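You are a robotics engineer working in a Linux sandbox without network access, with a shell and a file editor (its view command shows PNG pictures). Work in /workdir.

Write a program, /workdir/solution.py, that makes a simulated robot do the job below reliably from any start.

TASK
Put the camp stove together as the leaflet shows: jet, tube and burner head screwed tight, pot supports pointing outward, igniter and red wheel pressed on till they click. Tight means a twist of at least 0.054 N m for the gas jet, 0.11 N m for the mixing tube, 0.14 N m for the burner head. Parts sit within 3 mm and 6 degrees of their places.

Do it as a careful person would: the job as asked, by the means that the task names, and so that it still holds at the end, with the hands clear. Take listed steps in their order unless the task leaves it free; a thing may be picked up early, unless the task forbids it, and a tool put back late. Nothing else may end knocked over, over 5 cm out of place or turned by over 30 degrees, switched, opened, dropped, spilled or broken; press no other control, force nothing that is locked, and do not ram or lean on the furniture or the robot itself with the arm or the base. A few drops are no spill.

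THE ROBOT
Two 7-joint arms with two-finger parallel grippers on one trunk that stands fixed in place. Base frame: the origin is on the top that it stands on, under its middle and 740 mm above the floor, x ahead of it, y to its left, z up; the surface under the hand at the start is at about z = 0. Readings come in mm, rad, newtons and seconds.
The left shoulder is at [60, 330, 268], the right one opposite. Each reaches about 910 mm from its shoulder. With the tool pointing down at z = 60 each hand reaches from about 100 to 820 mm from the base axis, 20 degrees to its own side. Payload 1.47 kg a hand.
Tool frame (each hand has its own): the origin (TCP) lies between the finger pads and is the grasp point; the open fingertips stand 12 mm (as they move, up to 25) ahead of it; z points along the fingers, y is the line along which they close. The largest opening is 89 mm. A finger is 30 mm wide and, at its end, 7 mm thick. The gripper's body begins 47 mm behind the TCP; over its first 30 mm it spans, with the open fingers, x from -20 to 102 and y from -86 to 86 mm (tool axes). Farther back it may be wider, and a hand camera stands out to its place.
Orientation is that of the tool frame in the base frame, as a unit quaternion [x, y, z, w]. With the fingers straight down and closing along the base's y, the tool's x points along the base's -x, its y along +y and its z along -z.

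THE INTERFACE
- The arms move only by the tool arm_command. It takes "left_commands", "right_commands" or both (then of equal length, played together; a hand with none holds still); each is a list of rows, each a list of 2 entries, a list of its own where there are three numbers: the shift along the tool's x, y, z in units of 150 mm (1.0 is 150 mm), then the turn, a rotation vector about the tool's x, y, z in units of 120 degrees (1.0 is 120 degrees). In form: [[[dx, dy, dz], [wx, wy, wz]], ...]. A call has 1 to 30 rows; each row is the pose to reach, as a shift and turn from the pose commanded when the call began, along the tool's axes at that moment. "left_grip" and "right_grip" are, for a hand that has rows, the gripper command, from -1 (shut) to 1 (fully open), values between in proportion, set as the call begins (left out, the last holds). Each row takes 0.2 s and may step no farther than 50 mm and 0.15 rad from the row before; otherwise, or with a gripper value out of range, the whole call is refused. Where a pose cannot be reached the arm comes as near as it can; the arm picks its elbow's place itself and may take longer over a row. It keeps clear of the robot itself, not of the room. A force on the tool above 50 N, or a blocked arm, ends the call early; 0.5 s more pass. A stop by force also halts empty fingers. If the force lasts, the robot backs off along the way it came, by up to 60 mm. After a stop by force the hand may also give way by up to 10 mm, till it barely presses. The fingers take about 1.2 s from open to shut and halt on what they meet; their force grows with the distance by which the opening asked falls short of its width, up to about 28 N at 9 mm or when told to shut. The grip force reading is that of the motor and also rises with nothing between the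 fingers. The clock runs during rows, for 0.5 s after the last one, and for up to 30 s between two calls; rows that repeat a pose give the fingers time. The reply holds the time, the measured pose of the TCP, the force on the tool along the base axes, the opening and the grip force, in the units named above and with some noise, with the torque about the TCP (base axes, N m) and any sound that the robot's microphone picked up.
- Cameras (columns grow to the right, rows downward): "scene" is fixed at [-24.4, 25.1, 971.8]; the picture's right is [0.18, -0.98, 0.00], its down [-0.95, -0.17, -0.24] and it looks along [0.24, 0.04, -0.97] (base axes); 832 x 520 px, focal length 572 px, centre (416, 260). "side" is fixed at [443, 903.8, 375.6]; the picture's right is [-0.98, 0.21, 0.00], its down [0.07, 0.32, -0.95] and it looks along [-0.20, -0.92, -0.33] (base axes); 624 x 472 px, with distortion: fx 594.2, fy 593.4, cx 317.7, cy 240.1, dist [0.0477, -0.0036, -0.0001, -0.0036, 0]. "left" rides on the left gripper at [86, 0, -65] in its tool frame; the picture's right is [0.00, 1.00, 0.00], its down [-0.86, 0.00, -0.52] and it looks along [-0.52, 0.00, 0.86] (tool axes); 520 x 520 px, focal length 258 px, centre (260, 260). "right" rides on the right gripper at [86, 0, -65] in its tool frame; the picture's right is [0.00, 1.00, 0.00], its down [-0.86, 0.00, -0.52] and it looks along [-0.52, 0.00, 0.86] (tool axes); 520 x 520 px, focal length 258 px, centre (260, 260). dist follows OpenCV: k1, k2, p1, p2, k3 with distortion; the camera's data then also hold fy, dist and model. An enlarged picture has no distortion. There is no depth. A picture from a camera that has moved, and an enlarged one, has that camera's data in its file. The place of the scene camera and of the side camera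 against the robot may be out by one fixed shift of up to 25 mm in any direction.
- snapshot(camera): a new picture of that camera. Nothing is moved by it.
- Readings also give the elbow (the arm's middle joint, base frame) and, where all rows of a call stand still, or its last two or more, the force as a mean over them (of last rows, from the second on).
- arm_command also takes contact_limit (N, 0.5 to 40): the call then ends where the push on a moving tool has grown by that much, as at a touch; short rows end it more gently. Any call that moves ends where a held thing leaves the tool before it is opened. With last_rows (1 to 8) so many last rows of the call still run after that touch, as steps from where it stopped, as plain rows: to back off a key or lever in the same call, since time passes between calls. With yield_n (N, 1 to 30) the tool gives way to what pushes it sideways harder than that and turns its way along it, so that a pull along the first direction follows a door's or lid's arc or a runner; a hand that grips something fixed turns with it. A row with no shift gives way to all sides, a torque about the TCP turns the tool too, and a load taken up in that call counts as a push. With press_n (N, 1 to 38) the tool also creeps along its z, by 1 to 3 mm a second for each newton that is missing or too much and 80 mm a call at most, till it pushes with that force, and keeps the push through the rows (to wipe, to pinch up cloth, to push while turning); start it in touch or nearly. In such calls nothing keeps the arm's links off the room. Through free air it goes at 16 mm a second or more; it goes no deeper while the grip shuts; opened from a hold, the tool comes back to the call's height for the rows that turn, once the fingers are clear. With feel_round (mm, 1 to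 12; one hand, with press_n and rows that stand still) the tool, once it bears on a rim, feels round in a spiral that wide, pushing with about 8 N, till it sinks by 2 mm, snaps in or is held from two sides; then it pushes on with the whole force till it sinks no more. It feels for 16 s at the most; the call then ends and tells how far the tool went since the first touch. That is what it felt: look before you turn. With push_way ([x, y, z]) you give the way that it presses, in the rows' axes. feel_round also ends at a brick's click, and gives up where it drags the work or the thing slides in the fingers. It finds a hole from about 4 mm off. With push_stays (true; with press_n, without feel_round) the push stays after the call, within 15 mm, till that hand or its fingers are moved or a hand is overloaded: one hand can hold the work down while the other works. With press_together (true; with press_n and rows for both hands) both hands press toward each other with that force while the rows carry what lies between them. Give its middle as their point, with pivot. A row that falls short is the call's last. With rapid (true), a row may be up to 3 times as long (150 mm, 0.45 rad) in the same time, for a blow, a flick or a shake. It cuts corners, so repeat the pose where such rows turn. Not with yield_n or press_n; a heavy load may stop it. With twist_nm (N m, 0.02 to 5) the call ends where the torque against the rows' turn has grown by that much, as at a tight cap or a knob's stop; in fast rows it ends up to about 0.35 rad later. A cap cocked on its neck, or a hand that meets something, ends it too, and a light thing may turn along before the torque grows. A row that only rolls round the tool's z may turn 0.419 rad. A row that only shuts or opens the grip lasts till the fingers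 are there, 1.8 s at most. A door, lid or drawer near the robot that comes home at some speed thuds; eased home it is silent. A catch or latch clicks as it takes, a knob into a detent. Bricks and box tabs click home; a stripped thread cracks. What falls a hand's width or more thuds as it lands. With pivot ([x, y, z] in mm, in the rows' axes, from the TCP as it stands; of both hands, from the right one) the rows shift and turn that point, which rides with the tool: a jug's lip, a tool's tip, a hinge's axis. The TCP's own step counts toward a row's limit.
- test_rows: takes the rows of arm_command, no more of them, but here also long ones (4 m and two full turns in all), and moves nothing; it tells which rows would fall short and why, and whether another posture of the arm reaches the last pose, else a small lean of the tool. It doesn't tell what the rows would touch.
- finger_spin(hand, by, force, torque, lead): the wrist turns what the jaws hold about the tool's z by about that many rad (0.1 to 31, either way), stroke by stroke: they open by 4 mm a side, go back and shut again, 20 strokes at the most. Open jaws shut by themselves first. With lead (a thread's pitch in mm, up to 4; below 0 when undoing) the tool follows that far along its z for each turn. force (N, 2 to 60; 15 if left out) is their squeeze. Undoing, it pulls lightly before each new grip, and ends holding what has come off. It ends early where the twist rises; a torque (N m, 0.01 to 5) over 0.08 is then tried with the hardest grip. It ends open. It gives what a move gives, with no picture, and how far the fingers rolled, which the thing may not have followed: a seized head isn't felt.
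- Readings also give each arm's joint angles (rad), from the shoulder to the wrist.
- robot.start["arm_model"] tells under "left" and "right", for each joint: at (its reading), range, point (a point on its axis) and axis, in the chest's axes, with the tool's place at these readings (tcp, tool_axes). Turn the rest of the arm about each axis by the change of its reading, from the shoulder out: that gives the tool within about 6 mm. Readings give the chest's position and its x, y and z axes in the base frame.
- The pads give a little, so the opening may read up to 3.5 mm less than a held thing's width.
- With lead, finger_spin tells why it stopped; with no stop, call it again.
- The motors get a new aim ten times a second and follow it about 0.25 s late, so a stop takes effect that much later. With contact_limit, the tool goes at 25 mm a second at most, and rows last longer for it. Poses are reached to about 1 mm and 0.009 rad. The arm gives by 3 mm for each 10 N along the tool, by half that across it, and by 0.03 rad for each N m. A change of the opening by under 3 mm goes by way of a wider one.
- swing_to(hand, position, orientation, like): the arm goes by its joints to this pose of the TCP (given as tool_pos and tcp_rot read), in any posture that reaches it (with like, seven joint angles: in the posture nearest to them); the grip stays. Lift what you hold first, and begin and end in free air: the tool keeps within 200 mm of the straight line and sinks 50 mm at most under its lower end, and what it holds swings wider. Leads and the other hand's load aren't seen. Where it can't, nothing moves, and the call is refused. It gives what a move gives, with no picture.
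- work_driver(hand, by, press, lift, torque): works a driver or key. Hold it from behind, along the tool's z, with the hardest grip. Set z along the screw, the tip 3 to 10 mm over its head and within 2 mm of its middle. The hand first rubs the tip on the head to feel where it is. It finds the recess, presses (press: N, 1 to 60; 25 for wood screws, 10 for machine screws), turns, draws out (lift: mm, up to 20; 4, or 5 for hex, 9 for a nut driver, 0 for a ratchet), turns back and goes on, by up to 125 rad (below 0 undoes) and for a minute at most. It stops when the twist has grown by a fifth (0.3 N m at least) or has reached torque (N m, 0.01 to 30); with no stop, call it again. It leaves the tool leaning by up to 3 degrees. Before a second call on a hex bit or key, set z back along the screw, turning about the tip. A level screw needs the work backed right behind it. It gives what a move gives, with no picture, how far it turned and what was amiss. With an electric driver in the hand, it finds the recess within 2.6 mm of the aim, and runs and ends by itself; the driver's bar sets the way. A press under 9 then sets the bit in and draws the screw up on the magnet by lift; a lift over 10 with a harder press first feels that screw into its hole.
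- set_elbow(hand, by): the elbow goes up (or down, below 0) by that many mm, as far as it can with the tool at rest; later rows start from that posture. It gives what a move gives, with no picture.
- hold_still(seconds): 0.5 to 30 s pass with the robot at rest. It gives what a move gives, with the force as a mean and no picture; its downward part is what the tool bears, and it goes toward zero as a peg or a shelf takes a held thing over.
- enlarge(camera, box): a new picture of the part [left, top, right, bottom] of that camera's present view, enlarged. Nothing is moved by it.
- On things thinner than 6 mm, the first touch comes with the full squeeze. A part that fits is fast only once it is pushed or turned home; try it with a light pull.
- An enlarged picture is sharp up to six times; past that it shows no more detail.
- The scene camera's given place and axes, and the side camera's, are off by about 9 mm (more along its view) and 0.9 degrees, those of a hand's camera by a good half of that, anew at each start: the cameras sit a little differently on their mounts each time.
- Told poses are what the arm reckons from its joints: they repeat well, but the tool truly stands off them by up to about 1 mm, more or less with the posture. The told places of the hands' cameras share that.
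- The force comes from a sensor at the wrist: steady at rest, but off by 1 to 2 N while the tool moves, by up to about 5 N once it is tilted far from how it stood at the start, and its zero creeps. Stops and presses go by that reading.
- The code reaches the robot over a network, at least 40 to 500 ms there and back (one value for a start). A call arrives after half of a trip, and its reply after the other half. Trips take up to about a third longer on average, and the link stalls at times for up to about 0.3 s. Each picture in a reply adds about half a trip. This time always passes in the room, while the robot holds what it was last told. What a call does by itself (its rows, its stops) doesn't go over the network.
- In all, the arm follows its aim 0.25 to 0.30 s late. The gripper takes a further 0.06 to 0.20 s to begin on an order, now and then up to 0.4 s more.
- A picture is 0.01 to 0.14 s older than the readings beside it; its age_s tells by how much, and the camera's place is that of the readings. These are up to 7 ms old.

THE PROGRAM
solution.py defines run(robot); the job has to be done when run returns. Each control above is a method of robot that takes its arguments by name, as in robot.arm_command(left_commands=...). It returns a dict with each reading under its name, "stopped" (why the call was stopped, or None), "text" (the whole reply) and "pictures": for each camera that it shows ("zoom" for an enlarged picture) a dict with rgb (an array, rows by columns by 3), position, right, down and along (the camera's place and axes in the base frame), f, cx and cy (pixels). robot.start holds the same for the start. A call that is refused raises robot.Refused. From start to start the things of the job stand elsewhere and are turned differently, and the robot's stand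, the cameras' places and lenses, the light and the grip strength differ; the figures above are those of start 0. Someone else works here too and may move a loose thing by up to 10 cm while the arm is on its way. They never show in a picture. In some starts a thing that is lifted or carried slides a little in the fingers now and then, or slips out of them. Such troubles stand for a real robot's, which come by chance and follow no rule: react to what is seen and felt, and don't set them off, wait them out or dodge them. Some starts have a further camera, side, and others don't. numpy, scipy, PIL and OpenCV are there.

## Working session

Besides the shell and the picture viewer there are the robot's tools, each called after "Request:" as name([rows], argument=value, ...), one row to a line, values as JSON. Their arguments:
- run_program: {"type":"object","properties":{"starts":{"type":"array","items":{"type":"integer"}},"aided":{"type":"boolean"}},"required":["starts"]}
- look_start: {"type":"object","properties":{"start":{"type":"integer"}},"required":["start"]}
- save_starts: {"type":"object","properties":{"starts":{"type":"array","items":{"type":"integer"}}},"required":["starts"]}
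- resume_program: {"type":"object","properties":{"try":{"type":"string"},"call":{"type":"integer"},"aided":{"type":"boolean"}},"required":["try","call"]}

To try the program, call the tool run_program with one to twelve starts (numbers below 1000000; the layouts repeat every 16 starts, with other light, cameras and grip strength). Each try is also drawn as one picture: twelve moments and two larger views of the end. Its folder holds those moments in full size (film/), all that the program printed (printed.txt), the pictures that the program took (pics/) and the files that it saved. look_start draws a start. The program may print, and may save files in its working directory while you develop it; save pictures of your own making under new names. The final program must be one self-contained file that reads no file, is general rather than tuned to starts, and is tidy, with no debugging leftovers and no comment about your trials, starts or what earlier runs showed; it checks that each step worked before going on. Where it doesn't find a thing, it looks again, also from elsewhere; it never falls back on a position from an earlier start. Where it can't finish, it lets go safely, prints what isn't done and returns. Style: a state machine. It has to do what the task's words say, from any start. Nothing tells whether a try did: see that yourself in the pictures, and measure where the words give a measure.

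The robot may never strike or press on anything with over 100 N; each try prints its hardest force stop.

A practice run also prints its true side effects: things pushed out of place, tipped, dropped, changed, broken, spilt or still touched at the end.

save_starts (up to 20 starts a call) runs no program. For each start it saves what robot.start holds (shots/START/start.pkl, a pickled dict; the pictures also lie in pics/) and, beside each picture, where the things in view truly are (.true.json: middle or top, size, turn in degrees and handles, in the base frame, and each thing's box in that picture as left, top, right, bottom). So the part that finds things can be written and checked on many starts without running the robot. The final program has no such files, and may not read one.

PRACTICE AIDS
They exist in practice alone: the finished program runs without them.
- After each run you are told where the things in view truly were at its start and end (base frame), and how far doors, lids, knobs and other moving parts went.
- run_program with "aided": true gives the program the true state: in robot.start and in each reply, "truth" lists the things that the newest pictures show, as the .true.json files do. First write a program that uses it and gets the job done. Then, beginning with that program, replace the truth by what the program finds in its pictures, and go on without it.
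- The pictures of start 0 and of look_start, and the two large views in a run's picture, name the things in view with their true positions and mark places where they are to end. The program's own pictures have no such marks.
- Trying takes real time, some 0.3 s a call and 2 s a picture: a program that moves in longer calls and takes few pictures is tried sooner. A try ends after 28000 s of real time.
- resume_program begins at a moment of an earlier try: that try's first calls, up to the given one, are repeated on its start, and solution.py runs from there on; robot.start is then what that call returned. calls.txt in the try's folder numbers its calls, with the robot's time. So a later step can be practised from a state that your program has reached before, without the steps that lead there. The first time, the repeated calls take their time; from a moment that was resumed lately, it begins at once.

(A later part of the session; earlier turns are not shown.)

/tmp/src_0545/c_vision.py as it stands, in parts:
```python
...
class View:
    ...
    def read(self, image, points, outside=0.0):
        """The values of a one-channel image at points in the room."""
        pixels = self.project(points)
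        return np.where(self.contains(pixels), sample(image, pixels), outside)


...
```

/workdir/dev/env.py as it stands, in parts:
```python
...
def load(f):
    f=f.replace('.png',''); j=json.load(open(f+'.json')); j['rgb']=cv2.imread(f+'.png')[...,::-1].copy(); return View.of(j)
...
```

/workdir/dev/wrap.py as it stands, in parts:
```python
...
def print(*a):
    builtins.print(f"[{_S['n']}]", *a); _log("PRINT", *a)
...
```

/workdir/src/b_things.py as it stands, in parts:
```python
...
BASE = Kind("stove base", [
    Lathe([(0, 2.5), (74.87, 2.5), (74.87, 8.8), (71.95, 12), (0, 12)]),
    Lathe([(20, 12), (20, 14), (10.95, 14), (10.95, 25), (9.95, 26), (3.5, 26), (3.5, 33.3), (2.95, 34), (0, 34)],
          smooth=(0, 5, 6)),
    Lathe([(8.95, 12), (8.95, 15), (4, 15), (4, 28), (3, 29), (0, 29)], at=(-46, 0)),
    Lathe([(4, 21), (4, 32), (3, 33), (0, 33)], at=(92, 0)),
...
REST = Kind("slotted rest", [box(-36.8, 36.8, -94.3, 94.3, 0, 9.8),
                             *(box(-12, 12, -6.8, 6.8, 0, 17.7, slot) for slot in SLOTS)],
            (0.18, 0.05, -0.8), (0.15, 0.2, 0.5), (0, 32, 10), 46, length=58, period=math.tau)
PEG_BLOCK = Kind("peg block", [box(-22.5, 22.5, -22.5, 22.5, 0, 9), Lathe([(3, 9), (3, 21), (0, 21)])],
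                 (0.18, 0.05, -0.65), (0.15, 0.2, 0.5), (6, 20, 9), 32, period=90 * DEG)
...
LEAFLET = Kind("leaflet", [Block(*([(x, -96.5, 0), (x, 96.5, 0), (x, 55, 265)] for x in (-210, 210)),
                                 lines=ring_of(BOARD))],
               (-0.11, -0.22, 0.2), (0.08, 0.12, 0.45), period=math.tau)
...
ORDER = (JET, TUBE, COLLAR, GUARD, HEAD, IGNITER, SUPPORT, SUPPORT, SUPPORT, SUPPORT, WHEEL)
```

```bash
cd /workdir; cat src/d_find.py; cat src/c_vision.py
```

```text
# ---------------------------------------------------------------- finding things on the table

GUESSES = 12000         # that are scored at a time


@dataclass
class Sighting:
    pose: Pose
    score: float


def table_grid(centre, radius, gap):
    steps = np.arange(-radius, radius + gap / 2, gap)
    x, y = np.meshgrid(centre[0] + steps, centre[1] + steps)
    return np.dstack([x, y, np.zeros_like(x)])


def colour_peaks(view, kind, area):
    """Places that show the kind's colour with bare table around, as (score, pose)."""
    inner, outer, height = kind.patch
    gap = max(2.0, outer / 7)
    grid = table_grid(*area, gap)
    match = view.likeness(kind.colour, kind.slack) * (1 - view.bare)
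    inside = view.read(np.where(view.explained, 0, match), grid + UP * height, 0.1)
    around = view.read(np.where(view.explained, np.maximum(view.bare, 0.7), view.bare), grid + UP * height, 0.6)
    best, turned = np.zeros(inside.shape), np.zeros(inside.shape)
    for yaw in np.arange(0, math.pi, 12 * DEG) if kind.length else [0.0]:
        cells = table_grid((0, 0), math.ceil((kind.border + kind.length + 10) / gap) * gap, gap)
        x, y, _ = np.moveaxis(Pose.turn(z=-yaw)(cells), -1, 0)
        r = np.hypot(x, (np.abs(y) - kind.length).clip(0))
        means = [cv2.filter2D(image, -1, mask / mask.sum()) for image, mask in (
            (inside, (r >= inner) & (r <= outer)), (around, (r >= kind.border) & (r <= kind.border + 10)))]
        score = means[0] * means[1] ** 3
        turned[score > best] = yaw
        best = np.maximum(best, score)
    return [(score, Pose.flat(*grid[k], turned[k])) for score, k in peaks(best, grid, kind.border + kind.length + 10)]


def peaks(scores, grid, apart, count=3):
    for _ in range(count):
        k = np.unravel_index(scores.argmax(), scores.shape)
        if scores[k] > 0.08:
            yield scores[k], k
        scores = np.where(np.linalg.norm(grid - grid[k], axis=-1) < apart, 0, scores)


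def sightings(view, kind, area):
    found = []
    for score, place in colour_peaks(view, kind, area):
        if found and score < 0.4 * found[0].score:
            break
        turns = [Pose.turn(z=a * DEG) for a in (-8, -4, 0, 4, 8)] if kind.length else kind.turns(8 * DEG)
        radius = 5 + 0.1 * kind.border + 0.2 * kind.length
        spread = (8, 8, 6 * (kind is BASE), 0, 0, 0.3 * bool(kind.period))
        pose, quality = locate(kind.solids, [place @ turn for turn in turns], view, radius, spread, steps=6)
        found.append(Sighting(view.along_sight(pose, kind.middle, -pose.p[2]), math.sqrt(score) * quality))
    return found


def sightings_of_fallen(view, kind, area):
    """The same for a part that may lie any way up, and on or against other things."""
    gap = 2.0
    grid = table_grid(*area, gap) + UP * max(kind.width / 2, 6)
    match = view.likeness(kind.colour, np.multiply(kind.slack, 1.6 if kind is SUPPORT else 1.3))
    match *= (1 - view.covered) * (1 - np.where(view.explained, view.likeness(REST.colour, REST.slack), view.bare))
    inside = view.read(match, grid)
    around = view.read(np.maximum(view.bare, view.explained * (1 - match)), grid, 0.8)
    scores = np.zeros(inside.shape)
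    for tilt, spin in zip(kind.tilts, kind.spins):
        for stance in kind.stances(np.zeros(3), tilt, spin):
            shape, border = silhouette(stance(kind.cloud), gap)
            scores = np.maximum(scores, cv2.filter2D(inside, -1, shape) * cv2.filter2D(around, -1, border).clip(0) ** 3)
    found = []
    for score, k in peaks(scores, grid, kind.size / 2 + 10):
        if found and math.sqrt(score) < found[0].score:
            break
        pose, quality = stance_fits(view, kind, grid[k])[0]
        found.append(Sighting(pose, math.sqrt(score) * quality))
    return found


def silhouette(points, gap):
    """Filters that take the mean over a shape seen from above, and over a band around it."""
    half = math.ceil((np.abs(points[:, :2]).max() + 16) / gap)
    outside = np.ones((2 * half + 1, 2 * half + 1), np.uint8)
    columns, rows = np.round(points[:, :2] / gap + half).astype(int).T
    outside[rows, columns] = 0
    distance = gap * cv2.distanceTransform(outside, cv2.DIST_L2, 3)
    return [mask / mask.sum() for mask in (distance == 0, (distance > 6) & (distance < 15))]


def stance_fits(view, kind, spot, blockers=()):
    """The pose and quality of each stance's fit, on the table or on something flat; the likeliest first."""
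    fits = []
    for (tilt, spin), level in product(zip(kind.tilts, kind.spins), (0, 10)):
        stances = [stance.moved(UP * level) for stance in kind.stances(spot, tilt, spin)]
        spread = (5, 5, 5, 0.12, 0.12, 0.3 * bool(kind.period)) if spin % 180 else (3, 5, 5, 0.12, 0.01, 0.01)
        pose, quality = locate(kind.solids, stances, view, 8 + kind.size / 6, spread, blockers, steps=8)
        fits.append((quality + 0.04 * ((tilt == 0) + (level == 0)), pose, quality))
    return [(straightened(pose), quality) for _, pose, quality in sorted(fits, key=lambda fit: -fit[0])]


def straightened(pose):
    return Pose.flat(*pose.p, pose.yaw) if pose.axis[2] > math.cos(6 * DEG) else pose


def fit_dropped(views, kind, spot, blockers):
    """The pose and quality of a dropped part: what fits one view is moved along its line of sight till it fits all."""
    def judged(pose):
        spread = (2, 2, 2, 0.02, 0.02, 0.02 * bool(kind.period))
        return pose, np.mean([refine(kind.solids, pose, [view], spread, blockers)[1] for view in views])

    coarse = [view.shrunk(min(1, 2 / view.scale(spot))) for view in views]
    fits = []
    for k, view in enumerate(views):
        for pose, _ in stance_fits(view, kind, spot, blockers)[:4]:
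            shifts = np.outer(ticks(-20, 20, 0.7), unit(view.camera.p - pose(kind.middle)))
            fits += [refine(kind.solids, shifted, coarse, (4, 4, 4, 0.2, 0.2, 0.4 * bool(kind.period)), blockers, (5, 4, 3))
                     for shifted in search(kind.solids, [pose], coarse[k - 1], shifts, blockers, keep=2)]
    fits = [judged(pose) for pose, _ in sorted(fits, key=lambda fit: -fit[1])[:8]]
    pose, quality = max(fits, key=lambda fit: fit[1] + 0.03 * (fit[0].axis[2] > 0.99), default=(Pose(spot), 0))
    return straightened(pose), quality


def rim_scores(views, turns, middles):
    """How much of a support's rim falls on edges in the views, for each of many guesses at its pose."""
    lines = [ticks((a[0], 0, a[1]), (b[0], 0, b[1]), 9) for a, b in ring_of(SUPPORT_RIM)]
    ends = np.vstack([np.stack([line[:-1], line[1:]], 1) for line in lines]) - SUPPORT.middle
    ends = np.einsum("nij,pej->npei", turns.as_matrix(), ends, optimize=True) + middles[:, None, None]
    scores = 0
    for view in views:
        first, last = np.moveaxis(view.project(ends), 2, 0)
        strength = edge_strength(view, (first + last) / 2, unit(last - first)[..., ::-1] * (1, -1))
        scores += np.sum(np.linalg.norm(last - first, axis=-1) * (strength - 0.25), 1)
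    return scores


def lying_guesses(random, spot):
    """A batch of turns and middles of supports that lie or lean near a spot."""
    yaws, spins = random.uniform(0, math.tau, (2, GUESSES))
    tilts = random.normal(85, random.choice([12, 12, 35], GUESSES)) * DEG
    turns = Rotation.from_euler("ZYZ", np.c_[yaws, tilts, spins])
    lowest = np.min([turns.apply((x, 0, z) - SUPPORT.middle)[:, 2] for x, z in SUPPORT_RIM], 0)
    return turns, np.c_[random.normal(spot[:2], 18, (GUESSES, 2)), random.uniform(0, 14, GUESSES) - lowest]


def sticking_guesses(random, seat):
    """The same of supports that stick in a slot or a socket, or are jammed in its mouth."""
    turns = Rotation.from_matrix(seat.R) * Rotation.from_rotvec(random.normal(0, (0.04, 0.12, 0.03), (1000, 3)))
    return turns, seat.p + turns.apply(SUPPORT.middle) + random.uniform((-2, -2, 0), (2, 2, 16), (1000, 3))


def fit_support(views, spot, seats, others):
    """The pose and quality of a dropped support: of many guesses, the best are improved on finer and finer pictures."""
    def scored(turns, middles, grain):
        scores = rim_scores([view.shrunk(1 / (grain * view.scale(spot))) for view in views], turns, middles)
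        for solids, pose in others:
            scores *= (solids is not SUPPORT.solids) | (np.linalg.norm(middles - pose(SUPPORT.middle), axis=1) > 12)
        return scores

    def improved(batches):
        scores = np.concatenate([scored(*batch, 2.5) for batch in batches])
        turns, middles = Rotation.concatenate([batch[0] for batch in batches]), np.vstack([batch[1] for batch in batches])
        for count, grain in ((400, 2.5), (400, 2), (200, 1.6), (100, 1.3), (50, 1), (30, 1)):
            brood = GUESSES // count
            parents = np.repeat(np.argsort(-scores)[:count], brood)
            steps = random.normal(0, grain, (GUESSES, 6)) * np.tile(np.linspace(0, 1.5, brood), count)[:, None]
            turns = turns[parents] * Rotation.from_rotvec(steps[:, 3:] * (0.03, 0.03, 0.08))
            middles = middles[parents] + steps[:, :3]
            scores = scored(turns, middles, grain)
            best = scores.reshape(count, brood).argmax(1) + np.arange(count) * brood
            turns, middles, scores = turns[best], middles[best], scores[best]
        poses = [Pose(middles[k], turns[k].as_matrix()) @ Pose(-SUPPORT.middle) for k in np.argsort(-scores)[:6]]
        return [judged(refine(SUPPORT.solids, pose, views, (3, 3, 3, 0.1, 0.1, 0.2), others)[0]) for pose in poses]

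    def judged(pose):
        """Seen edge-on, any straight line looks like a support, so such a view counts for little."""
        shares = [refine(SUPPORT.solids, pose, [view], (0.5, 0.5, 0.5, 0, 0, 0), others, (3,))[1] for view in views]
        faces = [0.05 + abs(unit(view.camera.p - pose.p) @ pose.R[:, 1]) for view in views]
        return pose, np.average(shares, weights=faces)

    random = np.random.default_rng(0)
    fits = improved([sticking_guesses(random, seat) for seat in seats]) if seats else []
    for _ in range(3):
        if all(quality < 0.65 for _, quality in fits):
            fits += improved([lying_guesses(random, spot) for _ in range(12)])
    return max(fits, key=lambda fit: fit[1])


def sight_leaflet(view):
    """The leaflet, told by paper just inside its board's outline and bare table just outside."""
    paper = view.likeness(LEAFLET.colour, LEAFLET.slack) - view.bare
    left, right, _, top = np.array(BOARD, float)
    up = unit(top - left)
    rim = [(point, up) for point in ticks(left, right, 30)[1:-1]]
    rim += [(corner + up * height, unit(other - corner)) for corner, other in ((left, right), (right, left))
            for height in ticks(15, 200, 25)]
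    points, inward = (np.array(values) for values in zip(*rim))
    grid = table_grid(*WORK_AREA, 12).reshape(-1, 3)
    fits = []
    for yaw in np.arange(0, math.tau, 3 * DEG):
        turn = Pose.turn(z=yaw)
        across, behind, _ = ((grid - WORK_AREA[0]) @ turn.R).T
        places = grid[(behind > 50) & (behind < 550) & (np.abs(across) < 400), None]
        score = np.mean(view.read(paper, places + turn(points + 12 * inward))
                        - view.read(paper, places + turn(points - 12 * inward)), 1) / 2
        fits.append(Sighting(turn.moved(places[score.argmax(), 0]), score.max()))
    best = max(fits, key=lambda fit: fit.score)
    best.pose, _ = locate(LEAFLET.solids, [best.pose @ Pose.turn(z=a * DEG) for a in (-2, 0, 2)], view, 12,
                          (10, 10, 0, 0, 0, 0.05), steps=6)
    return best


# ---------------------------------------------------------------- fitting a shape to the edges in a picture

WORK_AREA = (np.array([300.0, 0.0, 0.0]), 680)


class View:
    def __init__(self, rgb, camera, f, cx, cy):
        self.rgb, self.camera, self.f = rgb, camera, f
        self.centre = np.array([cx, cy]) - 0.5
        self.size = np.array(rgb.shape[1::-1])
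        self.explained, self.covered = np.zeros((2, *rgb.shape[:2]), np.uint8)

    @staticmethod
    def of(picture, camera=None):
        axes = Rotation.from_matrix(np.c_[picture["right"], picture["down"], picture["along"]]).as_matrix()
        return View(np.asarray(picture["rgb"]), camera or Pose(picture["position"], axes),
                    picture["f"], picture["cx"], picture["cy"])

    @cached_property
    def tone(self):
        return cv2.GaussianBlur(np.sqrt(self.rgb.astype(np.float32) / 255), (0, 0), 0.9)

    @cached_property
    def slopes(self):
        return [cv2.Sobel(self.tone, cv2.CV_32F, dx, 1 - dx) / 8 for dx in (1, 0)]

    @cached_property
    def colour(self):
        """The picture's colours relative to the wooden table's, which takes out the light and the colour cast."""
        red, green, blue = cv2.split(np.log(cv2.GaussianBlur(self.rgb.astype(np.float32), (0, 0), 0.7) + 6))
        colour = np.dstack([red - green, green - blue, green])
        rows, columns = np.mgrid[0:self.size[1]:4, 0:self.size[0]:4].reshape(2, -1)
        some = colour[rows, columns]
        rays = np.c_[np.c_[columns, rows] - self.centre, np.full(len(rows), self.f)] @ self.camera.R.T
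        spots = self.camera.p + rays * self.camera.p[2] / np.maximum(-rays[:, 2:], 1e-3)
        wooden = (np.abs(some[:, 0] - 0.16) < 0.16) & (np.abs(some[:, 1] - 0.36) < 0.22) & (some[:, 2] > 4.2)
        weights = (wooden + 1e-6) / (1 + (np.linalg.norm(spots - WORK_AREA[0], axis=1) / 300) ** 6)
        return colour - [weighted_median(channel, weights) for channel in some.T]

    @cached_property
    def bare(self):
        return self.likeness((0, 0, -0.1), (0.07, 0.12, 0.8))

    def likeness(self, colour, slack):
        return np.exp(-np.sum(((self.colour - colour) / slack) ** 2, -1) ** 2 / 2).astype(np.float32)

    def explain(self, points, margin=0.0, flat=False):
        """Marks the part of the picture that a known thing takes up; on a flat one a dropped part may yet lie."""
        points = points[(points - self.camera.p) @ self.camera.axis > 10]
        if len(points):
            hull = cv2.convexHull(self.project(points).clip(-1e4, 1e4).astype(np.int32))
            marks = [(self.explained, margin), (self.covered, margin + 0.025 * np.ptp(points, axis=0).max())]
            for mask, rim in marks[:1] if flat else marks:
                cv2.fillConvexPoly(mask, hull, 1)
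                cv2.polylines(mask, [hull], True, 1, 3 + int(min(2 * rim * self.scale(points.mean(0)), 200)))

    def shrunk(self, factor):
        size = np.round(self.size * factor).astype(int)
        factor = size[0] / self.size[0]
        rgb = cv2.resize(self.rgb, tuple(size), interpolation=cv2.INTER_AREA)
        return View(rgb, self.camera, self.f * factor, *((self.centre + 0.5) * factor))

    def project(self, points):
        local = (np.asarray(points, float) - self.camera.p) @ self.camera.R
        return self.centre + self.f * local[..., :2] / np.maximum(local[..., 2:], 1e-3)

    def scale(self, point):
        return self.f / max((point - self.camera.p) @ self.camera.axis, 1.0)

    def along_sight(self, pose, middle, rise):
        """The pose raised by so much along the line of sight through a thing's middle."""
        sight = pose(middle) - self.camera.p
        return pose.moved(sight * rise / sight[2])

    def contains(self, pixels, margin=0):
        return np.all((pixels > margin) & (pixels < self.size - 1 - margin), -1)

    def read(self, image, points, outside=0.0):
        """The values of a one-channel image at points in the room."""
        pixels = self.project(points)
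        return np.where(self.contains(pixels), sample(image, pixels), outside)


def weighted_median(values, weights):
    order = values.argsort()
    return values[order[np.searchsorted(weights[order].cumsum(), weights.sum() / 2)]]


def sample(image, pixels):
    flat = pixels.reshape(-1, pixels.shape[-2], 2).astype(np.float32)
    out = cv2.remap(image, flat, None, cv2.INTER_LINEAR, borderMode=cv2.BORDER_REPLICATE)
    return out.reshape(pixels.shape[:-1] + image.shape[2:])


def outline(solids, pose, view, blockers=(), gap=7.0):
    """Points and directions of the edges that show; blockers are (solids, pose) of what may stand before them."""
    eye = pose.inverse()(view.camera.p)
    edges = [solid.edges(eye, gap / min(view.scale(pose.p), 20)) for solid in solids]
    points, tangents = (np.vstack(column) for column in zip(*edges))
    keep = view.contains(view.project(pose(points)), 3)
    points, tangents = points[keep], tangents[keep]
    for others, place in [(solids, pose), *blockers]:
        back = place.inverse()
        for solid in others:
            keep = ~solid.hides((back @ pose)(points), back(view.camera.p))
            points, tangents = points[keep], tangents[keep]
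    return points, tangents


def edge_normals(view, pose, points, tangents):
    pixels = view.project(pose(points))
    along = unit(view.project(pose(points + 0.1 * tangents)) - pixels)
    return pixels, along, np.c_[-along[:, 1], along[:, 0]]


def nearest_edges(view, pixels, along, normals, reach):
    steps = np.arange(-reach - 1, reach + 2)
    line = pixels[:, None] + steps[:, None] * normals[:, None]
    profile = sum(sample(view.tone, line + k * along[:, None]) for k in (-2, 0, 2)) / 3
    slope = np.linalg.norm(profile[:, 2:] - profile[:, :-2], axis=2) / 2
    before, here, after = slope[:, :-2], slope[:, 1:-1], slope[:, 2:]
    peaks = np.where((here >= before) & (here > after), here, 0)
    steps = steps[2:-2]
    best = (np.minimum(peaks, 0.03) * np.exp(-0.5 * (steps / (0.6 * reach)) ** 2)).argmax(1)
    a, b, c, peak = (values[np.arange(len(best)), best] for values in (before, here, after, peaks))
    offset = steps[best] + np.clip(0.5 * (a - c) / np.minimum(a - 2 * b + c, -1e-9), -0.5, 0.5)
    return offset, np.clip((peak - 0.003) / 0.007, 0, 1)


def edge_misfit(solids, pose, view, free, blockers, reach):
    """How far each point of the outline is off an edge, how clear that edge is, and how each freedom moves the point."""
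    points, tangents = outline(solids, pose, view, blockers)
    if len(points) < 8:
        return np.zeros(1), np.zeros(1), np.zeros((1, len(free)))
    pixels, along, normals = edge_normals(view, pose, points, tangents)
    nudged = [view.project((pose @ Pose.step(np.eye(6)[k] * 1e-4))(points)) for k in free]
    return (*nearest_edges(view, pixels, along, normals, reach),
            np.stack([np.sum((u - pixels) * normals, 1) / 1e-4 for u in nudged], 1))


def refine(solids, pose, views, spread, blockers=(), reaches=(8, 6, 4, 3, 3)):
    """Moves the pose onto the edges, within the spread of each of its six freedoms; gives the share that matches."""
    spread = np.array(spread, float)
    free = np.flatnonzero(spread)
    start, quality = pose, 0.0
    for reach in reaches:
        misfits = [edge_misfit(solids, pose, view, free, blockers, reach) for view in views]
        offsets, weights, rows = (np.concatenate(column) for column in zip(*misfits))
        stiffness = 9 / spread[free] ** 2
        drift = (start.inverse() @ pose).vector()[free]
        step = np.zeros(6)
        for _ in range(8):
            weight = weights / (1 + ((offsets - rows @ step[free]) / max(0.7, reach / 4)) ** 2)
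            step[free] = np.linalg.solve(rows.T @ (rows * weight[:, None]) + np.diag(stiffness),
                                         rows.T @ (weight * offsets) - stiffness * drift)
        pose = pose @ Pose.step(step)
        quality = float(np.mean(weights * (np.abs(offsets - rows @ step[free]) < 1.2)))
    return pose, quality


def edge_strength(view, pixels, normals):
    gx, gy = (sample(slope, pixels) for slope in view.slopes)
    across = np.linalg.norm(gx * normals[..., :1] + gy * normals[..., 1:], axis=-1)
    along = np.linalg.norm(gy * normals[..., :1] - gx * normals[..., 1:], axis=-1)
    return np.tanh((across - along).clip(0) / 0.025) * view.contains(pixels)


def search(solids, poses, view, shifts, blockers=(), keep=3):
    """The best few of the poses, each tried at all of the shifts."""
    found = []
    for pose in poses:
        points, tangents = outline(solids, pose, view, blockers, gap=4.0)
        if len(points) < 8:
            continue
        pick = np.linspace(0, len(points) - 1, min(len(points), 250)).astype(int)
        _, _, normals = edge_normals(view, pose, points[pick], tangents[pick])
        score = edge_strength(view, view.project(pose(points[pick]) + shifts[:, None]), normals).mean(-1)
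        for _ in range(keep):
            k = score.argmax()
            found.append((score[k], pose.moved(shifts[k])))
            score[np.linalg.norm(shifts - shifts[k], axis=1) < 1.5] = -1
    return [pose for _, pose in sorted(found, key=lambda item: -item[0])[:keep]]


def locate(solids, poses, view, radius, spread, blockers=(), along=((1, 0, 0), (0, 1, 0)), steps=16):
    """The pose and quality of the best fit within a radius, along the given ways, of one of the poses."""
    step = max(0.35, radius / steps)
    grid = np.stack(np.meshgrid(*[ticks(-radius, radius, step)] * len(along)), -1).reshape(-1, len(along))
    shifts = grid[np.linalg.norm(grid, axis=1) <= radius] @ np.array(along)
    coarse = view.shrunk(np.clip(1.3 / (step * view.scale(poses[0].p)), 0.1, 1.0))
    fits = []
    for pose in search(solids, poses, coarse, shifts, blockers):
        pose, _ = refine(solids, pose, [coarse], spread, blockers, (4, 3, 3))
        fits.append(refine(solids, pose, [view], spread, blockers))
    return max(fits, key=lambda fit: fit[1], default=(poses[0], 0.0))
```

```bash
cd /workdir; cat src/a_geo.py | sed -n 1,221p; ls runs/032_start*/study*.pkl | wc -l; cat dev/t_study.py
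```

```text
"""Puts the camp stove together: looks for the parts, fits them in the leaflet's order and checks each one.

Lengths are in mm, angles in rad, forces in N and torques in N m.
"""
import math
from contextlib import suppress
from dataclasses import dataclass
from enum import Enum, auto
from functools import cached_property
from itertools import product

import cv2
import numpy as np
from scipy.optimize import least_squares
from scipy.spatial import KDTree
from scipy.spatial.transform import Rotation

# ---------------------------------------------------------------- geometry

UP = np.array([0.0, 0.0, 1.0])
DEG = math.pi / 180


def unit(v):
    v = np.asarray(v, float)
    return v / np.maximum(np.linalg.norm(v, axis=-1, keepdims=True), 1e-12)


def wrap(angle):
    return (angle + math.pi) % math.tau - math.pi


def heading(angle):
    return np.array([math.cos(angle), math.sin(angle), 0.0])


def bearing(v):
    return math.atan2(v[1], v[0])


def span(v):
    """The length of a vector as seen from above."""
    return math.hypot(v[0], v[1])


def angle_between(a, b):
    return math.acos(np.clip(a @ b, -1, 1))


def turn_about(axis, a, b):
    """The signed angle from a to b about an axis."""
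    return math.atan2(np.cross(a, b) @ axis, a @ b - (a @ axis) * (b @ axis))


def ticks(a, b, gap):
    return np.linspace(a, b, max(2, math.ceil(np.linalg.norm(np.subtract(b, a)) / gap) + 1))


class Pose:
    def __init__(self, p=(0, 0, 0), R=None):
        self.p = np.array(p, float)
        self.R = np.eye(3) if R is None else np.array(R, float)

    @staticmethod
    def flat(x, y, z=0.0, yaw=0.0):
        return Pose((x, y, z), Rotation.from_rotvec(UP * yaw).as_matrix())

    @staticmethod
    def step(v):
        return Pose(v[:3], Rotation.from_rotvec(v[3:]).as_matrix())

    @staticmethod
    def turn(x=0.0, y=0.0, z=0.0):
        return Pose.step([0, 0, 0, x, y, z])

    def __matmul__(self, other):
        return Pose(self.R @ other.p + self.p, self.R @ other.R)

    def __call__(self, points):
        return np.asarray(points, float) @ self.R.T + self.p

    def inverse(self):
        return Pose(-self.R.T @ self.p, self.R.T)

    def moved(self, shift):
        return Pose(self.p + shift, self.R)

    def at_height(self, z):
        return self.moved(UP * (z - self.p[2]))

    def vector(self):
        return np.r_[self.p, Rotation.from_matrix(self.R).as_rotvec()]

    @property
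    def yaw(self):
        return bearing(self.R[:, 0])

    @property
    def axis(self):
        return self.R[:, 2]


class Lathe:
    """A solid of revolution, given by its (radius, height) profile."""

    def __init__(self, profile, at=(0, 0), smooth=()):
        self.profile = np.array(profile, float)
        self.at = np.array([at[0], at[1], 0.0])
        self.creases = [k for k, (r, _) in enumerate(profile) if r > 0 and k not in smooth]

    def surface(self, gap):
        rings = np.vstack([ticks(a, b, gap) for a, b in zip(self.profile, self.profile[1:])])
        return self.at + np.array([heading(a) * r + UP * z for r, z in rings
                                   for a in np.linspace(0, math.tau, 1 + int(math.tau * r / gap), endpoint=False)])

    def edges(self, eye, gap):
        eye = eye - self.at
        points, tangents = [], []
        for r, z in self.profile[self.creases]:
            a = np.linspace(0, math.tau, max(16, int(math.tau * r / gap)), endpoint=False)
            points.append(np.c_[r * np.cos(a), r * np.sin(a), np.full_like(a, z)])
            tangents.append(np.c_[-np.sin(a), np.cos(a), np.zeros_like(a)])
        for (r0, z0), (r1, z1) in zip(self.profile, self.profile[1:]):
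            if abs(z1 - z0) < 0.3:
                continue
            cos = (r0 + (r1 - r0) * (eye[2] - z0) / (z1 - z0)) / max(span(eye), 1e-6)
            if abs(cos) >= 1:
                continue
            n = max(1, int(math.hypot(r1 - r0, z1 - z0) / gap))
            t = (np.arange(n)[:, None] + 0.5) / n
            for side in (-1, 1):
                out = heading(bearing(eye) + side * math.acos(cos))
                along = out * (r1 - r0) + UP * (z1 - z0)
                points.append(out * r0 + UP * z0 + t * along)
                tangents.append(np.tile(unit(along), (n, 1)))
        return np.vstack(points) + self.at, np.vstack(tangents)

    def hides(self, points, eye):
        p, d = points - self.at, unit(eye - points)
        hidden = np.zeros(len(p), bool)
        with np.errstate(all="ignore"):
            for (r0, z0), (r1, z1) in zip(self.profile, self.profile[1:]):
                if abs(z1 - z0) < 1e-6:
                    t = (z0 - p[:, 2]) / d[:, 2]
                    r = np.hypot(p[:, 0] + t * d[:, 0], p[:, 1] + t * d[:, 1])
                    hidden |= (t > 0.3) & (r > min(r0, r1)) & (r < max(r0, r1))
                    continue
                slope = (r1 - r0) / (z1 - z0)
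                r, grow = r0 + slope * (p[:, 2] - z0), slope * d[:, 2]
                a = d[:, 0] ** 2 + d[:, 1] ** 2 - grow ** 2
                b = p[:, 0] * d[:, 0] + p[:, 1] * d[:, 1] - r * grow
                root = np.sqrt(b * b - a * (p[:, 0] ** 2 + p[:, 1] ** 2 - r * r))
                for t in ((-b - root) / a, (-b + root) / a):
                    z = p[:, 2] + t * d[:, 2]
                    hidden |= (t > 0.3) & (z > min(z0, z1)) & (z < max(z0, z1))
        return hidden


class Block:
    """A convex solid between two matching polygons; lines are the edges that show in a picture."""

    def __init__(self, bottom, top, pose=None, lines=None):
        pose = pose or Pose()
        self.low, self.high = low, high = pose(bottom), pose(top)
        nxt = np.roll(np.arange(len(low)), -1)
        self.lines = (np.concatenate([np.stack(pair, 1) for pair in ((low, low[nxt]), (high, high[nxt]), (low, high))])
                      if lines is None else pose(np.reshape(lines, (-1, 2, 3))))
        cap = np.cross(low[1] - low[0], low[2] - low[1])
        self.normals = unit(np.vstack([np.cross(low[nxt] - low, high - low), cap, cap]))
        anchors = np.vstack([low, low[0], high[0]])
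        self.normals *= np.sign(np.sum(self.normals * (anchors - (low + high).mean(0) / 2), 1))[:, None]
        self.offsets = np.sum(self.normals * anchors, 1)

    def surface(self, gap):
        rims = list(ticks(self.low, self.high, gap * math.sqrt(len(self.low))))
        for cap in (self.low, self.high):
            rims += list(ticks(cap, np.broadcast_to(cap.mean(0), cap.shape), gap * 3))
        return np.vstack([ticks(a, b, gap) for rim in rims for a, b in ring_of(list(rim))])

    def edges(self, eye, gap):
        points, tangents = [np.zeros((0, 3))], [np.zeros((0, 3))]
        for a, b in self.lines:
            n = max(1, int(np.linalg.norm(b - a) / gap))
            points.append(a + (np.arange(n)[:, None] + 0.5) / n * (b - a))
            tangents.append(np.tile(unit(b - a), (n, 1)))
        return np.vstack(points), np.vstack(tangents)

    def hides(self, points, eye):
        rate = unit(eye - points) @ self.normals.T
        rate[np.abs(rate) < 1e-9] = 1e-9
        t = (self.offsets - 0.02 - points @ self.normals.T) / rate
        enter = np.where(rate < 0, t, 0).max(1).clip(0)
        leave = np.where(rate > 0, t, np.inf).min(1)
        return leave > enter + 0.1


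def rectangle(x0, x1, y0, y1, z):
    return [(x0, y0, z), (x1, y0, z), (x1, y1, z), (x0, y1, z)]


def hexagon(r, z):
    return [heading(k * 60 * DEG) * r + UP * z for k in range(6)]


def ring_of(corners):
    return list(zip(corners, corners[1:] + corners[:1]))


def box(x0, x1, y0, y1, z0, z1, pose=None, lines=None):
    return Block(rectangle(x0, x1, y0, y1, z0), rectangle(x0, x1, y0, y1, z1), pose, lines)


def plate(polygon, thickness, lines=None):
    return Block([(x, -thickness / 2, z) for x, z in polygon], [(x, thickness / 2, z) for x, z in polygon], lines=lines)


def surface_of(solids, gap):
    points = np.vstack([solid.surface(gap) for solid in solids])
    return points[np.unique(np.round(points / (0.7 * gap)), axis=0, return_index=True)[1]]


49
exec(open('/workdir/dev/env.py').read())
KINDS={k.name:k for k in [BASE,REST,PEG_BLOCK,LEAFLET,*ORDER]}
ims=[]
for s in sys.argv[1:]:
    d=pickle.load(open(f'/workdir/runs/029_start{s}/study.pkl','rb'))
    views=[View(rgb,Pose(p,R),f,cx,cy) for rgb,p,R,f,cx,cy in d['views']]
    th=[(KINDS[t[0]],Pose(t[1],t[2])) for i,t in enumerate(d['things']) if t and i!=d['me']]
    rest=[p for k,p in th if k is REST][0]
    spot=d['point']
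    others=[(k.solids,p) for k,p in th if k is not LEAFLET and span(p.p-spot)<150]
    seats=[rest@sl for sl in SLOTS if all(span((rest@sl).p-p.p)>10 for k,p in th if k is SUPPORT)]
    t=time.time(); pose,q=fit_support(views,spot,seats,others); t=time.time()-t
    if os.environ.get("FP"):
        pose,q=fit_support(views,spot,[x for x in seats if span(x.p-pose.p)>10],others+[(SUPPORT.solids,pose)])
    c=pose(SUPPORT.cloud); mid=(c.min(0)+c.max(0))/2
    tr=min((x for x in d['truth'] if x['name']=='pot support'),key=lambda x:np.linalg.norm(np.array(x['centre'])-spot*(1,1,0)-(0,0,10)))
    print(s,f"q={q:.2f} t={t:.1f} known={d['known']} spot-err={spot-np.array(tr['centre'])} mid-err={pose(SUPPORT.middle)-np.array(tr['centre'])} box-err={mid-np.array(tr['centre'])} pitch={math.degrees(math.asin(pose.axis[2])):.0f} ny={pose.R[2,1]:.2f} low={c[:,2].min():.1f}",flush=True)
    ims.append(np.hstack([cv2.resize(draw(v,[(SUPPORT.solids,pose,others)]),(260,260),interpolation=cv2.INTER_AREA) for v in views]))
cv2.imwrite(f'/tmp/st_{sys.argv[1]}.png',np.vstack(ims))
```

```bash
cd /workdir; cat src/e_arm.py; cat dev/env.py; cat dev/w.py; cat /tmp/e.py
```

```text
# ---------------------------------------------------------------- one arm with its gripper and camera

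FLIP = Pose.turn(x=math.pi)
FULL_OPENING = 88.9
STEEP = 40 * DEG        # a hand that leans by less counts as pointing down
CAMERA_TILT = math.atan2(0.5177, 0.8556)
CAMERA_MOUNT = Pose((86, 0, -65)) @ Pose.turn(y=-CAMERA_TILT) @ Pose.turn(z=90 * DEG)


class Blocked(Exception):
    """A move was refused, fell short or met something."""


class Struck(Blocked):
    """A move was stopped by a hard knock."""


class Lost(Exception):
    """The part is no longer in the fingers."""


def downward(point, yaw):
    return Pose.flat(*point, yaw) @ FLIP


def hand_yaw(tool):
    return bearing(tool.R[:, 1]) + 90 * DEG


def lean_of(tool):
    return angle_between(tool.axis, -UP)


def fingertips(opening):
    """How far ahead of the TCP the fingertips stand; they swing on links."""
    return math.sqrt(55 ** 2 - (opening / 2 - 9) ** 2) - 29.9


def hand_prisms(opening):
    """The room that the hand takes: rows of least and most x, least and most |y| and most z, open toward the wrist."""
    tip, side = fingertips(opening), opening / 2
    return np.array([(-15, 15, side, side + 8, tip), (-16, 16, side, side + 15, tip - 18),
                     (-19, 19, side, side + 43, tip - 38), (-20, 20, 0, 45, -47), (-45, 45, 0, 66, -77),
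                     (60, 104, 0, 18, -47), (-70, 70, 0, 70, -170)])


def hand_heights(tool, opening):
    """How high over the table each piece of a hand is."""
    x0, x1, _, y1, z1 = hand_prisms(opening).T
    x, y, z = tool.R[2]
    return tool.p[2] + np.minimum(x0 * x, x1 * x) - y1 * abs(y) + z1 * z


def hand_gaps(tool, opening, cloud):
    """The distance between each piece of the hand at this pose and a cloud of points."""
    x, y, z = tool.inverse()(cloud).T
    x0, x1, y0, y1, z1 = hand_prisms(opening).T[..., None]
    outside = [np.maximum(x0 - x, x - x1), np.maximum(y0 - np.abs(y), np.abs(y) - y1), z - z1]
    return np.sqrt(sum(d.clip(0) ** 2 for d in outside).min(1, initial=60 ** 2))


class Arm:
    def __init__(self, robot, side, readings):
        self.robot, self.side, self.readings = robot, side, readings
        self.outward = 1 if side == "left" else -1
        self.shoulder = np.array(robot.start["arm_model"][side]["point"][0]) * (1, 1, 0)
        self.aim = self.pose
        self.mount = CAMERA_MOUNT
        self.load = None
        self.sounds = ""
        self.squeezing = False
        self.park_at(self.polar(self.pose)[1] + self.outward * 25 * DEG)

    def park_at(self, azimuth):
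        self.parking = self.at_polar(240, azimuth, 480, -self.outward * 90 * DEG)
        self.parked = False

    def park_away_from(self, point):
        while span(self.parking.p - point) < 240 and self.outward * self.polar(self.parking)[1] < 80 * DEG:
            self.park_at(self.polar(self.parking)[1] + self.outward * 10 * DEG)

    def reading(self, name):
        return self.readings[f"{self.side}_{name}"]

    @property
    def pose(self):
        return Pose(self.reading("tool_pos"), Rotation.from_quat(self.reading("tcp_rot")).as_matrix())

    @property
    def opening(self):
        return self.reading("gripper_width")

    @property
    def twist(self):
        """The torque against a clockwise turn of the hand that points down."""
        return self.reading("wrist_torque")[2]

    def polar(self, tool):
        """Radius, azimuth and height about the shoulder, and the hand's yaw from the azimuth."""
        offset = tool.p - self.shoulder
        return np.array([span(offset), bearing(offset), offset[2], wrap(hand_yaw(tool) - bearing(offset))])

    def at_polar(self, radius, azimuth, height, roll):
        return downward(self.shoulder + heading(azimuth) * radius + UP * height, azimuth + roll)

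    def posture(self, tool):
        """The joint angles with the elbow upright, and the distance from shoulder to wrist."""
        upper, fore = 297.7, 351.2
        flange = tool((0, 0, -247)) - self.shoulder - 268 * UP
        hinge = unit(np.cross(UP, flange))
        for _ in range(6):
            offset = unit(np.cross(tool.axis, hinge))
            wrist = flange - 76 * offset
            azimuth, stretch = bearing(wrist), np.linalg.norm(wrist)
            bend = math.acos(np.clip((stretch ** 2 - upper ** 2 - fore ** 2) / (2 * upper * fore), -1, 1))
            lift = angle_between(unit(wrist), UP) - math.atan2(fore * math.sin(bend), upper + fore * math.cos(bend))
            lift, bend = lift - 0.1773, bend + 0.3998
            across = heading(azimuth + 90 * DEG)
            forearm = heading(azimuth) * math.sin(lift + bend) + UP * math.cos(lift + bend)
            square = np.cross(forearm, tool.axis)
            hinge = unit(hinge * 0.2 + square * math.copysign(1, square @ across + 0.5))
        joints = [-azimuth, lift, 0, bend, -turn_about(forearm, across, hinge), turn_about(hinge, forearm, tool.axis),
                  -turn_about(tool.axis, offset, tool.R[:, 0])]
        return np.multiply(joints, [self.outward, 1] * 3 + [self.outward]), stretch

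    def cramped(self, tool):
        return self.posture(tool)[0][3] > 179 * DEG

    def reaches(self, tool):
        radius, _, _, roll = self.polar(tool)
        flange = span(tool((0, 0, -247)) - self.shoulder)
        if flange < (192 if abs(roll) < 135 * DEG else 215) or radius < min(145, 100 + abs(roll) / DEG):
            return False
        joints, stretch = self.posture(tool)
        return stretch <= 634 and (lean_of(tool) < STEEP or joints[5] > 45 * DEG and abs(joints[6]) < 168 * DEG)

    def call(self, control, **arguments):
        try:
            reply = getattr(self.robot, control)(**arguments)
        except self.robot.Refused as refusal:
            raise Blocked(f"{control} was refused: {refusal}")
        self.readings.update(reply)
        self.sounds += "".join(line for line in reply["text"].splitlines() if line.startswith("heard"))
        return reply["stopped"] or ""

    def distance_to(self, goal):
        return np.linalg.norm((goal.inverse() @ self.pose).vector() * (1, 1, 1, 70, 70, 70))

    def check_move(self, trouble):
        if self.distance_to(self.aim) > 3:
            self.aim = self.pose
        if self.load and self.opening < 1:
            raise Lost(f"the {self.load.kind.name} has left the fingers")
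        if trouble:
            raise (Struck if "passed its limit" in trouble else Blocked)(trouble)

    def follow(self, path, opening=None, **options):
        """Plays the poses as rows. Tells whether the touch or twist asked for in the options ended them."""
        if opening is not None:
            options[f"{self.side}_grip"] = float(np.clip(2 * opening / FULL_OPENING - 1, -1, 1))
        for first in range(0, len(path), 30):
            start, poses = self.aim, path[first:first + 30]
            steps = [(start.inverse() @ pose).vector() for pose in poses]
            rows = [[(step[:3] / 150).tolist(), (step[3:] / (120 * DEG)).tolist()] for step in steps]
            stop = self.call("arm_command", **{f"{self.side}_commands": rows}, **options)
            touched = "as much as was asked" in stop
            if touched:
                way = unit(poses[-1].p - start.p)
                self.aim = Pose(start.p + way * ((self.pose.p - start.p) @ way), self.pose.R)
            else:
                self.aim = self.pose if stop or "press_n" in options else poses[-1]
            asked_for = touched or "torque grew" in stop
            self.check_move("" if asked_for else stop)
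            if asked_for:
                return True
        return False

    def line(self, goal, step=45, **options):
        for tolerance in (3, 7):
            start = self.aim
            way = (start.inverse() @ goal).vector()
            count = max(1, math.ceil(max(np.linalg.norm(way[:3]) / step, np.linalg.norm(way[3:]) / 0.13)))
            touched = self.follow([start @ Pose.step(way * (k + 1) / count) for k in range(count)], **options)
            if touched or self.distance_to(goal) <= tolerance:
                return touched
        raise Blocked("the arm fell short")

    def roll(self, angle, step=0.41, pause=0, **options):
        """Turns about the tool's axis; clockwise from above is positive."""
        count = max(1, math.ceil(abs(angle) / step))
        turns = [0] * pause + [angle * (k + 1) / count for k in range(count)]
        return self.follow([self.aim @ Pose.turn(z=turn) for turn in turns], **options)

    def stay(self, rows=1, **options):
        self.follow([self.aim] * rows, **options)

    def set_fingers(self, opening):
        if opening > 0:
            self.load = None
        self.stay(opening=opening)
        self.aim = self.pose if self.squeezing else self.aim
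        self.squeezing = opening == 0

    def centre_on(self, point):
        """Takes out the sideways error with which the arm has come to rest over a point."""
        for _ in range(2):
            error = (point - self.pose.p) * (1, 1, 0)
            if span(error) < 0.5:
                break
            self.follow([self.aim.moved(error)] * 2)

    def swing(self, goal, onward=None):
        """Close to its shoulder the arm only gets onward with the elbow swung out, and that goes to one side alone."""
        like = self.posture(goal)[0].clip(-3, 3)
        like[2] = -60 * DEG * self.cramped(onward or goal)
        self.parked = False
        stop = self.call("swing_to", hand=self.side, position=goal.p.tolist(),
                         orientation=Rotation.from_matrix(goal.R).as_quat().tolist(), like=like.tolist())
        self.aim = self.pose if stop else goal
        self.check_move(stop)

    def look(self, point, size):
        """A picture, from rest, of a patch of about this size around a point."""
        self.stay()
        camera = self.pose @ self.mount
        x, y, depth = camera.inverse()(point)
        scale = 257.7 / max(depth, 20)
        half = int(np.clip(scale * size / 2, 44, 260))
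        u, v = (int(np.clip(260 + scale * offset, half, 520 - half)) for offset in (x, y))
        reply = self.robot.enlarge(camera=self.side, box=[u - half, v - half, u + half, v + half])
        return View.of(reply["pictures"]["zoom"], camera)

    def fingers(self):
        """The fingers, as something that hides things from the camera."""
        tip, side = fingertips(self.opening), self.opening / 2
        return [box(-15.5, 15.5, y, y + 13, tip - 70, tip + 0.5) for y in (side, -side - 13)], self.pose

    def hand_clouds(self):
        tip, side = fingertips(self.opening), self.opening / 2
        return [self.pose(rectangle(-17, 17, y * side, y * (side + 14), tip + 2)
                          + rectangle(-22, 22, y * (side - 10), y * (side + 50), -47)) for y in (1, -1)] + [
            self.pose(rectangle(-45, 30, -90, 90, -47) + rectangle(-70, 30, -70, 70, -300))]


import sys,json,pickle,glob,os,time
sys.path.insert(0,'/workdir/dev'); from truth import things
exec(''.join(open(f).read() for f in sorted(glob.glob('/workdir/src/*.py'))))
np.set_printoptions(precision=2,suppress=True,linewidth=200)
def load(f):
    f=f.replace('.png',''); j=json.load(open(f+'.json')); j['rgb']=cv2.imread(f+'.png')[...,::-1].copy(); return View.of(j)
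def T(s):
    o={}
    for t in things(s%16): o.setdefault(t['name'],[]).append(t)
    return o
def true_pose(t):
    c=np.array(t['centre'],float); a=math.radians(t['yaw'])
    if t['name']=='stove base': a-=math.pi/2; c=c-15.3*heading(a)
    if t['name']=='gas jet': a-=math.pi/2
    return Pose.flat(c[0],c[1],0,a)
def draw(v,items,name=None,scale=1):
    im=cv2.resize(np.clip(v.rgb[...,::-1]*1.1,0,255).astype(np.uint8),None,fx=scale,fy=scale)
    for solids,pose,bl in items:
        for u in v.project(pose(outline(solids,pose,v,bl,3/scale)[0])): im[int(round((u[1]+.5)*scale-.5)),int(round((u[0]+.5)*scale-.5))]=(0,255,0)
    if name: cv2.imwrite(name,im)
    return im
STARTS=[1,2,3,4,5,6,7,9,11,13,14,15]
exec(open('/workdir/dev/env.py').read())
class Fake:
    def __init__(s,st): s.start=pickle.load(open(f'/workdir/shots/{st}/start.pkl','rb'))
def setpose(a,P): a.readings[a.side+'_tool_pos']=P.p; a.readings[a.side+'_tcp_rot']=Rotation.from_matrix(P.R).as_quat(); a.aim=P
def world(s,parked=True):
    r=Fake(s); rd=dict(r.start); arms=[Arm(r,h,rd) for h in('left','right')]
    if parked:
        for a in arms: setpose(a,a.parking)
    return arms,Table(arms)
def truthworld(s):
    arms,tb=world(s); t=T(s)
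    for th in tb.things:
        if th.on is None: th.place=true_pose(t[th.kind.name][0])
    return arms,tb
def sub(p,old,new):
    p='/workdir/src/'+p; s=open(p).read(); assert s.count(old)==1,(p,s.count(old),old); open(p,'w').write(s.replace(old,new))
def between(p,a,b,new):
    p='/workdir/src/'+p; s=open(p).read(); i=s.index(a); j=s.index(b,i); open(p,'w').write(s[:i]+new+s[j:])
```

```bash
cd /workdir; export OMP_NUM_THREADS=1 OPENBLAS_NUM_THREADS=1; cp -r src /tmp/src_0605
cat > dev/t_list.py <<'EOF'
exec(open('/workdir/dev/env.py').read())
KINDS={k.name:k for k in [BASE,REST,PEG_BLOCK,LEAFLET,*ORDER]}
NAMES=["leaflet","stove base","slotted rest","peg block","burner head","wind guard","valve wheel","air collar","mixing tube","igniter","gas jet"]+["pot support"]*4
for f in sorted(glob.glob('/workdir/runs/032_start*/study*.pkl'),key=lambda f:(f.split('/')[-2],int(f.split('study')[-1][:-4]))):
    d=pickle.load(open(f,'rb')); name=NAMES[d['me']]
    tr=[x for x in (d['truth'] or []) if x['name']==name]
    t=min(tr,key=lambda x:np.linalg.norm(np.array(x['centre'])-d['point'])) if tr else None
    print(f.split('/')[-2][4:],f.split('/')[-1],name,d['point'].round(0),t and (np.round(t['centre'],0),t.get('size'),t.get('tilt')))
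print(t)
EOF
python3 dev/t_list.py
```

```text
start2001 study66.pkl burner head [359. 116.  16.] (array([359., 116.,  16.]), [40.0, 40.0, 31.0], 0)
start2002 study95.pkl igniter [167.  79.  45.] (array([164.,  79.,  21.]), [18.0, 18.0, 61.0], 90)
start2002 study120.pkl igniter [161.  87.  23.] (array([162.,  84.,  23.]), [18.0, 18.0, 61.0], 86)
start2002 study146.pkl igniter [173.  68.  22.] (array([159.,  89.,  25.]), [18.0, 18.0, 61.0], 82)
start2005 study115.pkl mixing tube [328. 260.  29.] (array([316., 248.,  15.]), [29.0, 29.0, 57.0], 90)
start2005 study132.pkl mixing tube [237. 277.  29.] (array([316., 248.,  15.]), [29.0, 29.0, 57.0], 90)
start2005 study155.pkl mixing tube [300. 244.  29.] (array([316., 248.,  15.]), [29.0, 29.0, 57.0], 90)
start2005 study189.pkl mixing tube [519. 526.  28.] (array([520., 526.,  29.]), [29.0, 29.0, 57.0], 0)
start2005 study217.pkl mixing tube [376. 229.  16.] (array([371., 230.,  15.]), [29.0, 29.0, 57.0], 90)
start2006 study66.pkl valve wheel [ 384. -231.   27.] (array([ 382., -230.,   27.]), [30.0, 30.0, 18.0], 90)
start2006 study101.pkl valve wheel [ 640. -290.    9.] (array([ 640., -290.,    9.]), [30.0, 30.0, 18.0], 0)
start2006 study130.pkl valve wheel [ 478. -250.    9.] (array([ 477., -250.,    9.]), [30.0, 30.0, 18.0], 0)
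start2006 study161.pkl valve wheel [475. -31.   9.] (array([475., -32.,   9.]), [30.0, 30.0, 18.0], 180)
start2006 study249.pkl valve wheel [ 339. -292.   27.] (array([ 431., -641.,   15.]), [30.0, 30.0, 18.0], 90)
start2008 study66.pkl gas jet [305.  41.  20.] (array([305.,  41.,  20.]), [16.0, 14.0, 16.0], 0)
start2008 study87.pkl gas jet [305.  41.  20.] (array([305.,  41.,  20.]), [16.0, 14.0, 16.0], 0)
start2008 study108.pkl gas jet [305.  41.  20.] (array([305.,  41.,  20.]), [16.0, 14.0, 16.0], 0)
start2008 study130.pkl gas jet [305.  41.  20.] (array([305.,  41.,  20.]), [16.0, 14.0, 16.0], 0)
start2008 study162.pkl gas jet [237.  80.   8.] (array([15., 75.,  7.]), [16.0, 14.0, 16.0], 90)
start2008 study178.pkl gas jet [13. 73.  8.] (array([15., 75.,  7.]), [16.0, 14.0, 16.0], 90)
start2008 study201.pkl gas jet [18. 75.  8.] (array([15., 75.,  7.]), [16.0, 14.0, 16.0], 90)
start2008 study223.pkl gas jet [252. 113.   8.] (array([15., 75.,  7.]), [16.0, 14.0, 16.0], 90)
start2008 study243.pkl gas jet [234.  76.   8.] (array([15., 75.,  7.]), [16.0, 14.0, 16.0], 90)
start2009 study67.pkl air collar [245. 183.  20.] (array([245., 187.,  30.]), [39.0, 39.0, 17.0], 35)
start2009 study134.pkl air collar [247. 187.  20.] (array([245., 187.,  30.]), [39.0, 39.0, 17.0], 35)
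start2009 study184.pkl air collar [245. 183.  20.] (array([245., 187.,  30.]), [39.0, 39.0, 17.0], 35)
start2009 study216.pkl air collar [240. 185.  32.] (array([245., 187.,  30.]), [39.0, 39.0, 17.0], 35)
start2009 study248.pkl air collar [245. 183.  20.] (array([245., 187.,  30.]), [39.0, 39.0, 17.0], 35)
start2010 study63.pkl gas jet [401.  -9.   8.] (array([401., -10.,   7.]), [16.0, 14.0, 16.0], 90)
start2010 study100.pkl gas jet [ 520. -295.    8.] (array([ 518., -295.,    8.]), [16.0, 14.0, 16.0], 0)
start2010 study133.pkl gas jet [179.  98.   8.] (array([ 592., -220.,    8.]), [16.0, 14.0, 16.0], 137)
start2010 study152.pkl gas jet [179.  97.   8.] (array([ 592., -220.,    8.]), [16.0, 14.0, 16.0], 137)
start2010 study174.pkl gas jet [184.  94.   8.] (array([ 592., -220.,    8.]), [16.0, 14.0, 16.0], 137)
start2010 study193.pkl gas jet [185.  99.   7.] (array([ 592., -220.,    8.]), [16.0, 14.0, 16.0], 137)
start2010 study216.pkl gas jet [178.  95.   7.] (array([ 592., -220.,    8.]), [16.0, 14.0, 16.0], 137)
start2010 study235.pkl gas jet [207.  88.   8.] (array([ 592., -220.,    8.]), [16.0, 14.0, 16.0], 137)
start2010 study260.pkl gas jet [177.  97.   8.] (array([ 592., -220.,    8.]), [16.0, 14.0, 16.0], 137)
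start2011 study63.pkl igniter [399.  11.  44.] (array([400.,  10.,  31.]), [18.0, 18.0, 61.0], 0)
start2011 study92.pkl igniter [281. 129.  21.] (array([282., 126.,  21.]), [18.0, 18.0, 61.0], 90)
start2011 study121.pkl igniter [273. 135.  46.] (array([277., 139.,  21.]), [18.0, 18.0, 61.0], 90)
start2011 study145.pkl igniter [293. 148.  46.] (array([277., 139.,  21.]), [18.0, 18.0, 61.0], 90)
start2011 study173.pkl igniter [298. 104.  46.] (array([276., 143.,  21.]), [18.0, 18.0, 61.0], 90)
start2011 study192.pkl igniter [273. 147.  21.] (array([276., 143.,  21.]), [18.0, 18.0, 61.0], 90)
start2011 study222.pkl igniter [266. 127.  21.] (array([275., 143.,  21.]), [18.0, 18.0, 61.0], 90)
start2012 study67.pkl wind guard [130. 181.   7.] (array([130., 181.,   7.]), [58.0, 58.0, 13.0], 0)
start2012 study87.pkl wind guard [130. 181.   7.] (array([130., 181.,   7.]), [58.0, 58.0, 13.0], 0)
start2012 study106.pkl wind guard [131. 180.   7.] (array([130., 181.,   7.]), [58.0, 58.0, 13.0], 0)
start2012 study138.pkl wind guard [233. 146.  21.] (array([230., 144.,  15.]), [58.0, 58.0, 13.0], 27)
start2012 study189.pkl wind guard [232. 146.  21.] (array([230., 144.,  15.]), [58.0, 58.0, 13.0], 27)
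{'name': 'wind guard', 'centre': [230.0, 144.0, 15.0], 'size': [58.0, 58.0, 13.0], 'yaw': 159.0, 'tilt': 27, 'foot_top_z': [-9.0, 39.0]}
```

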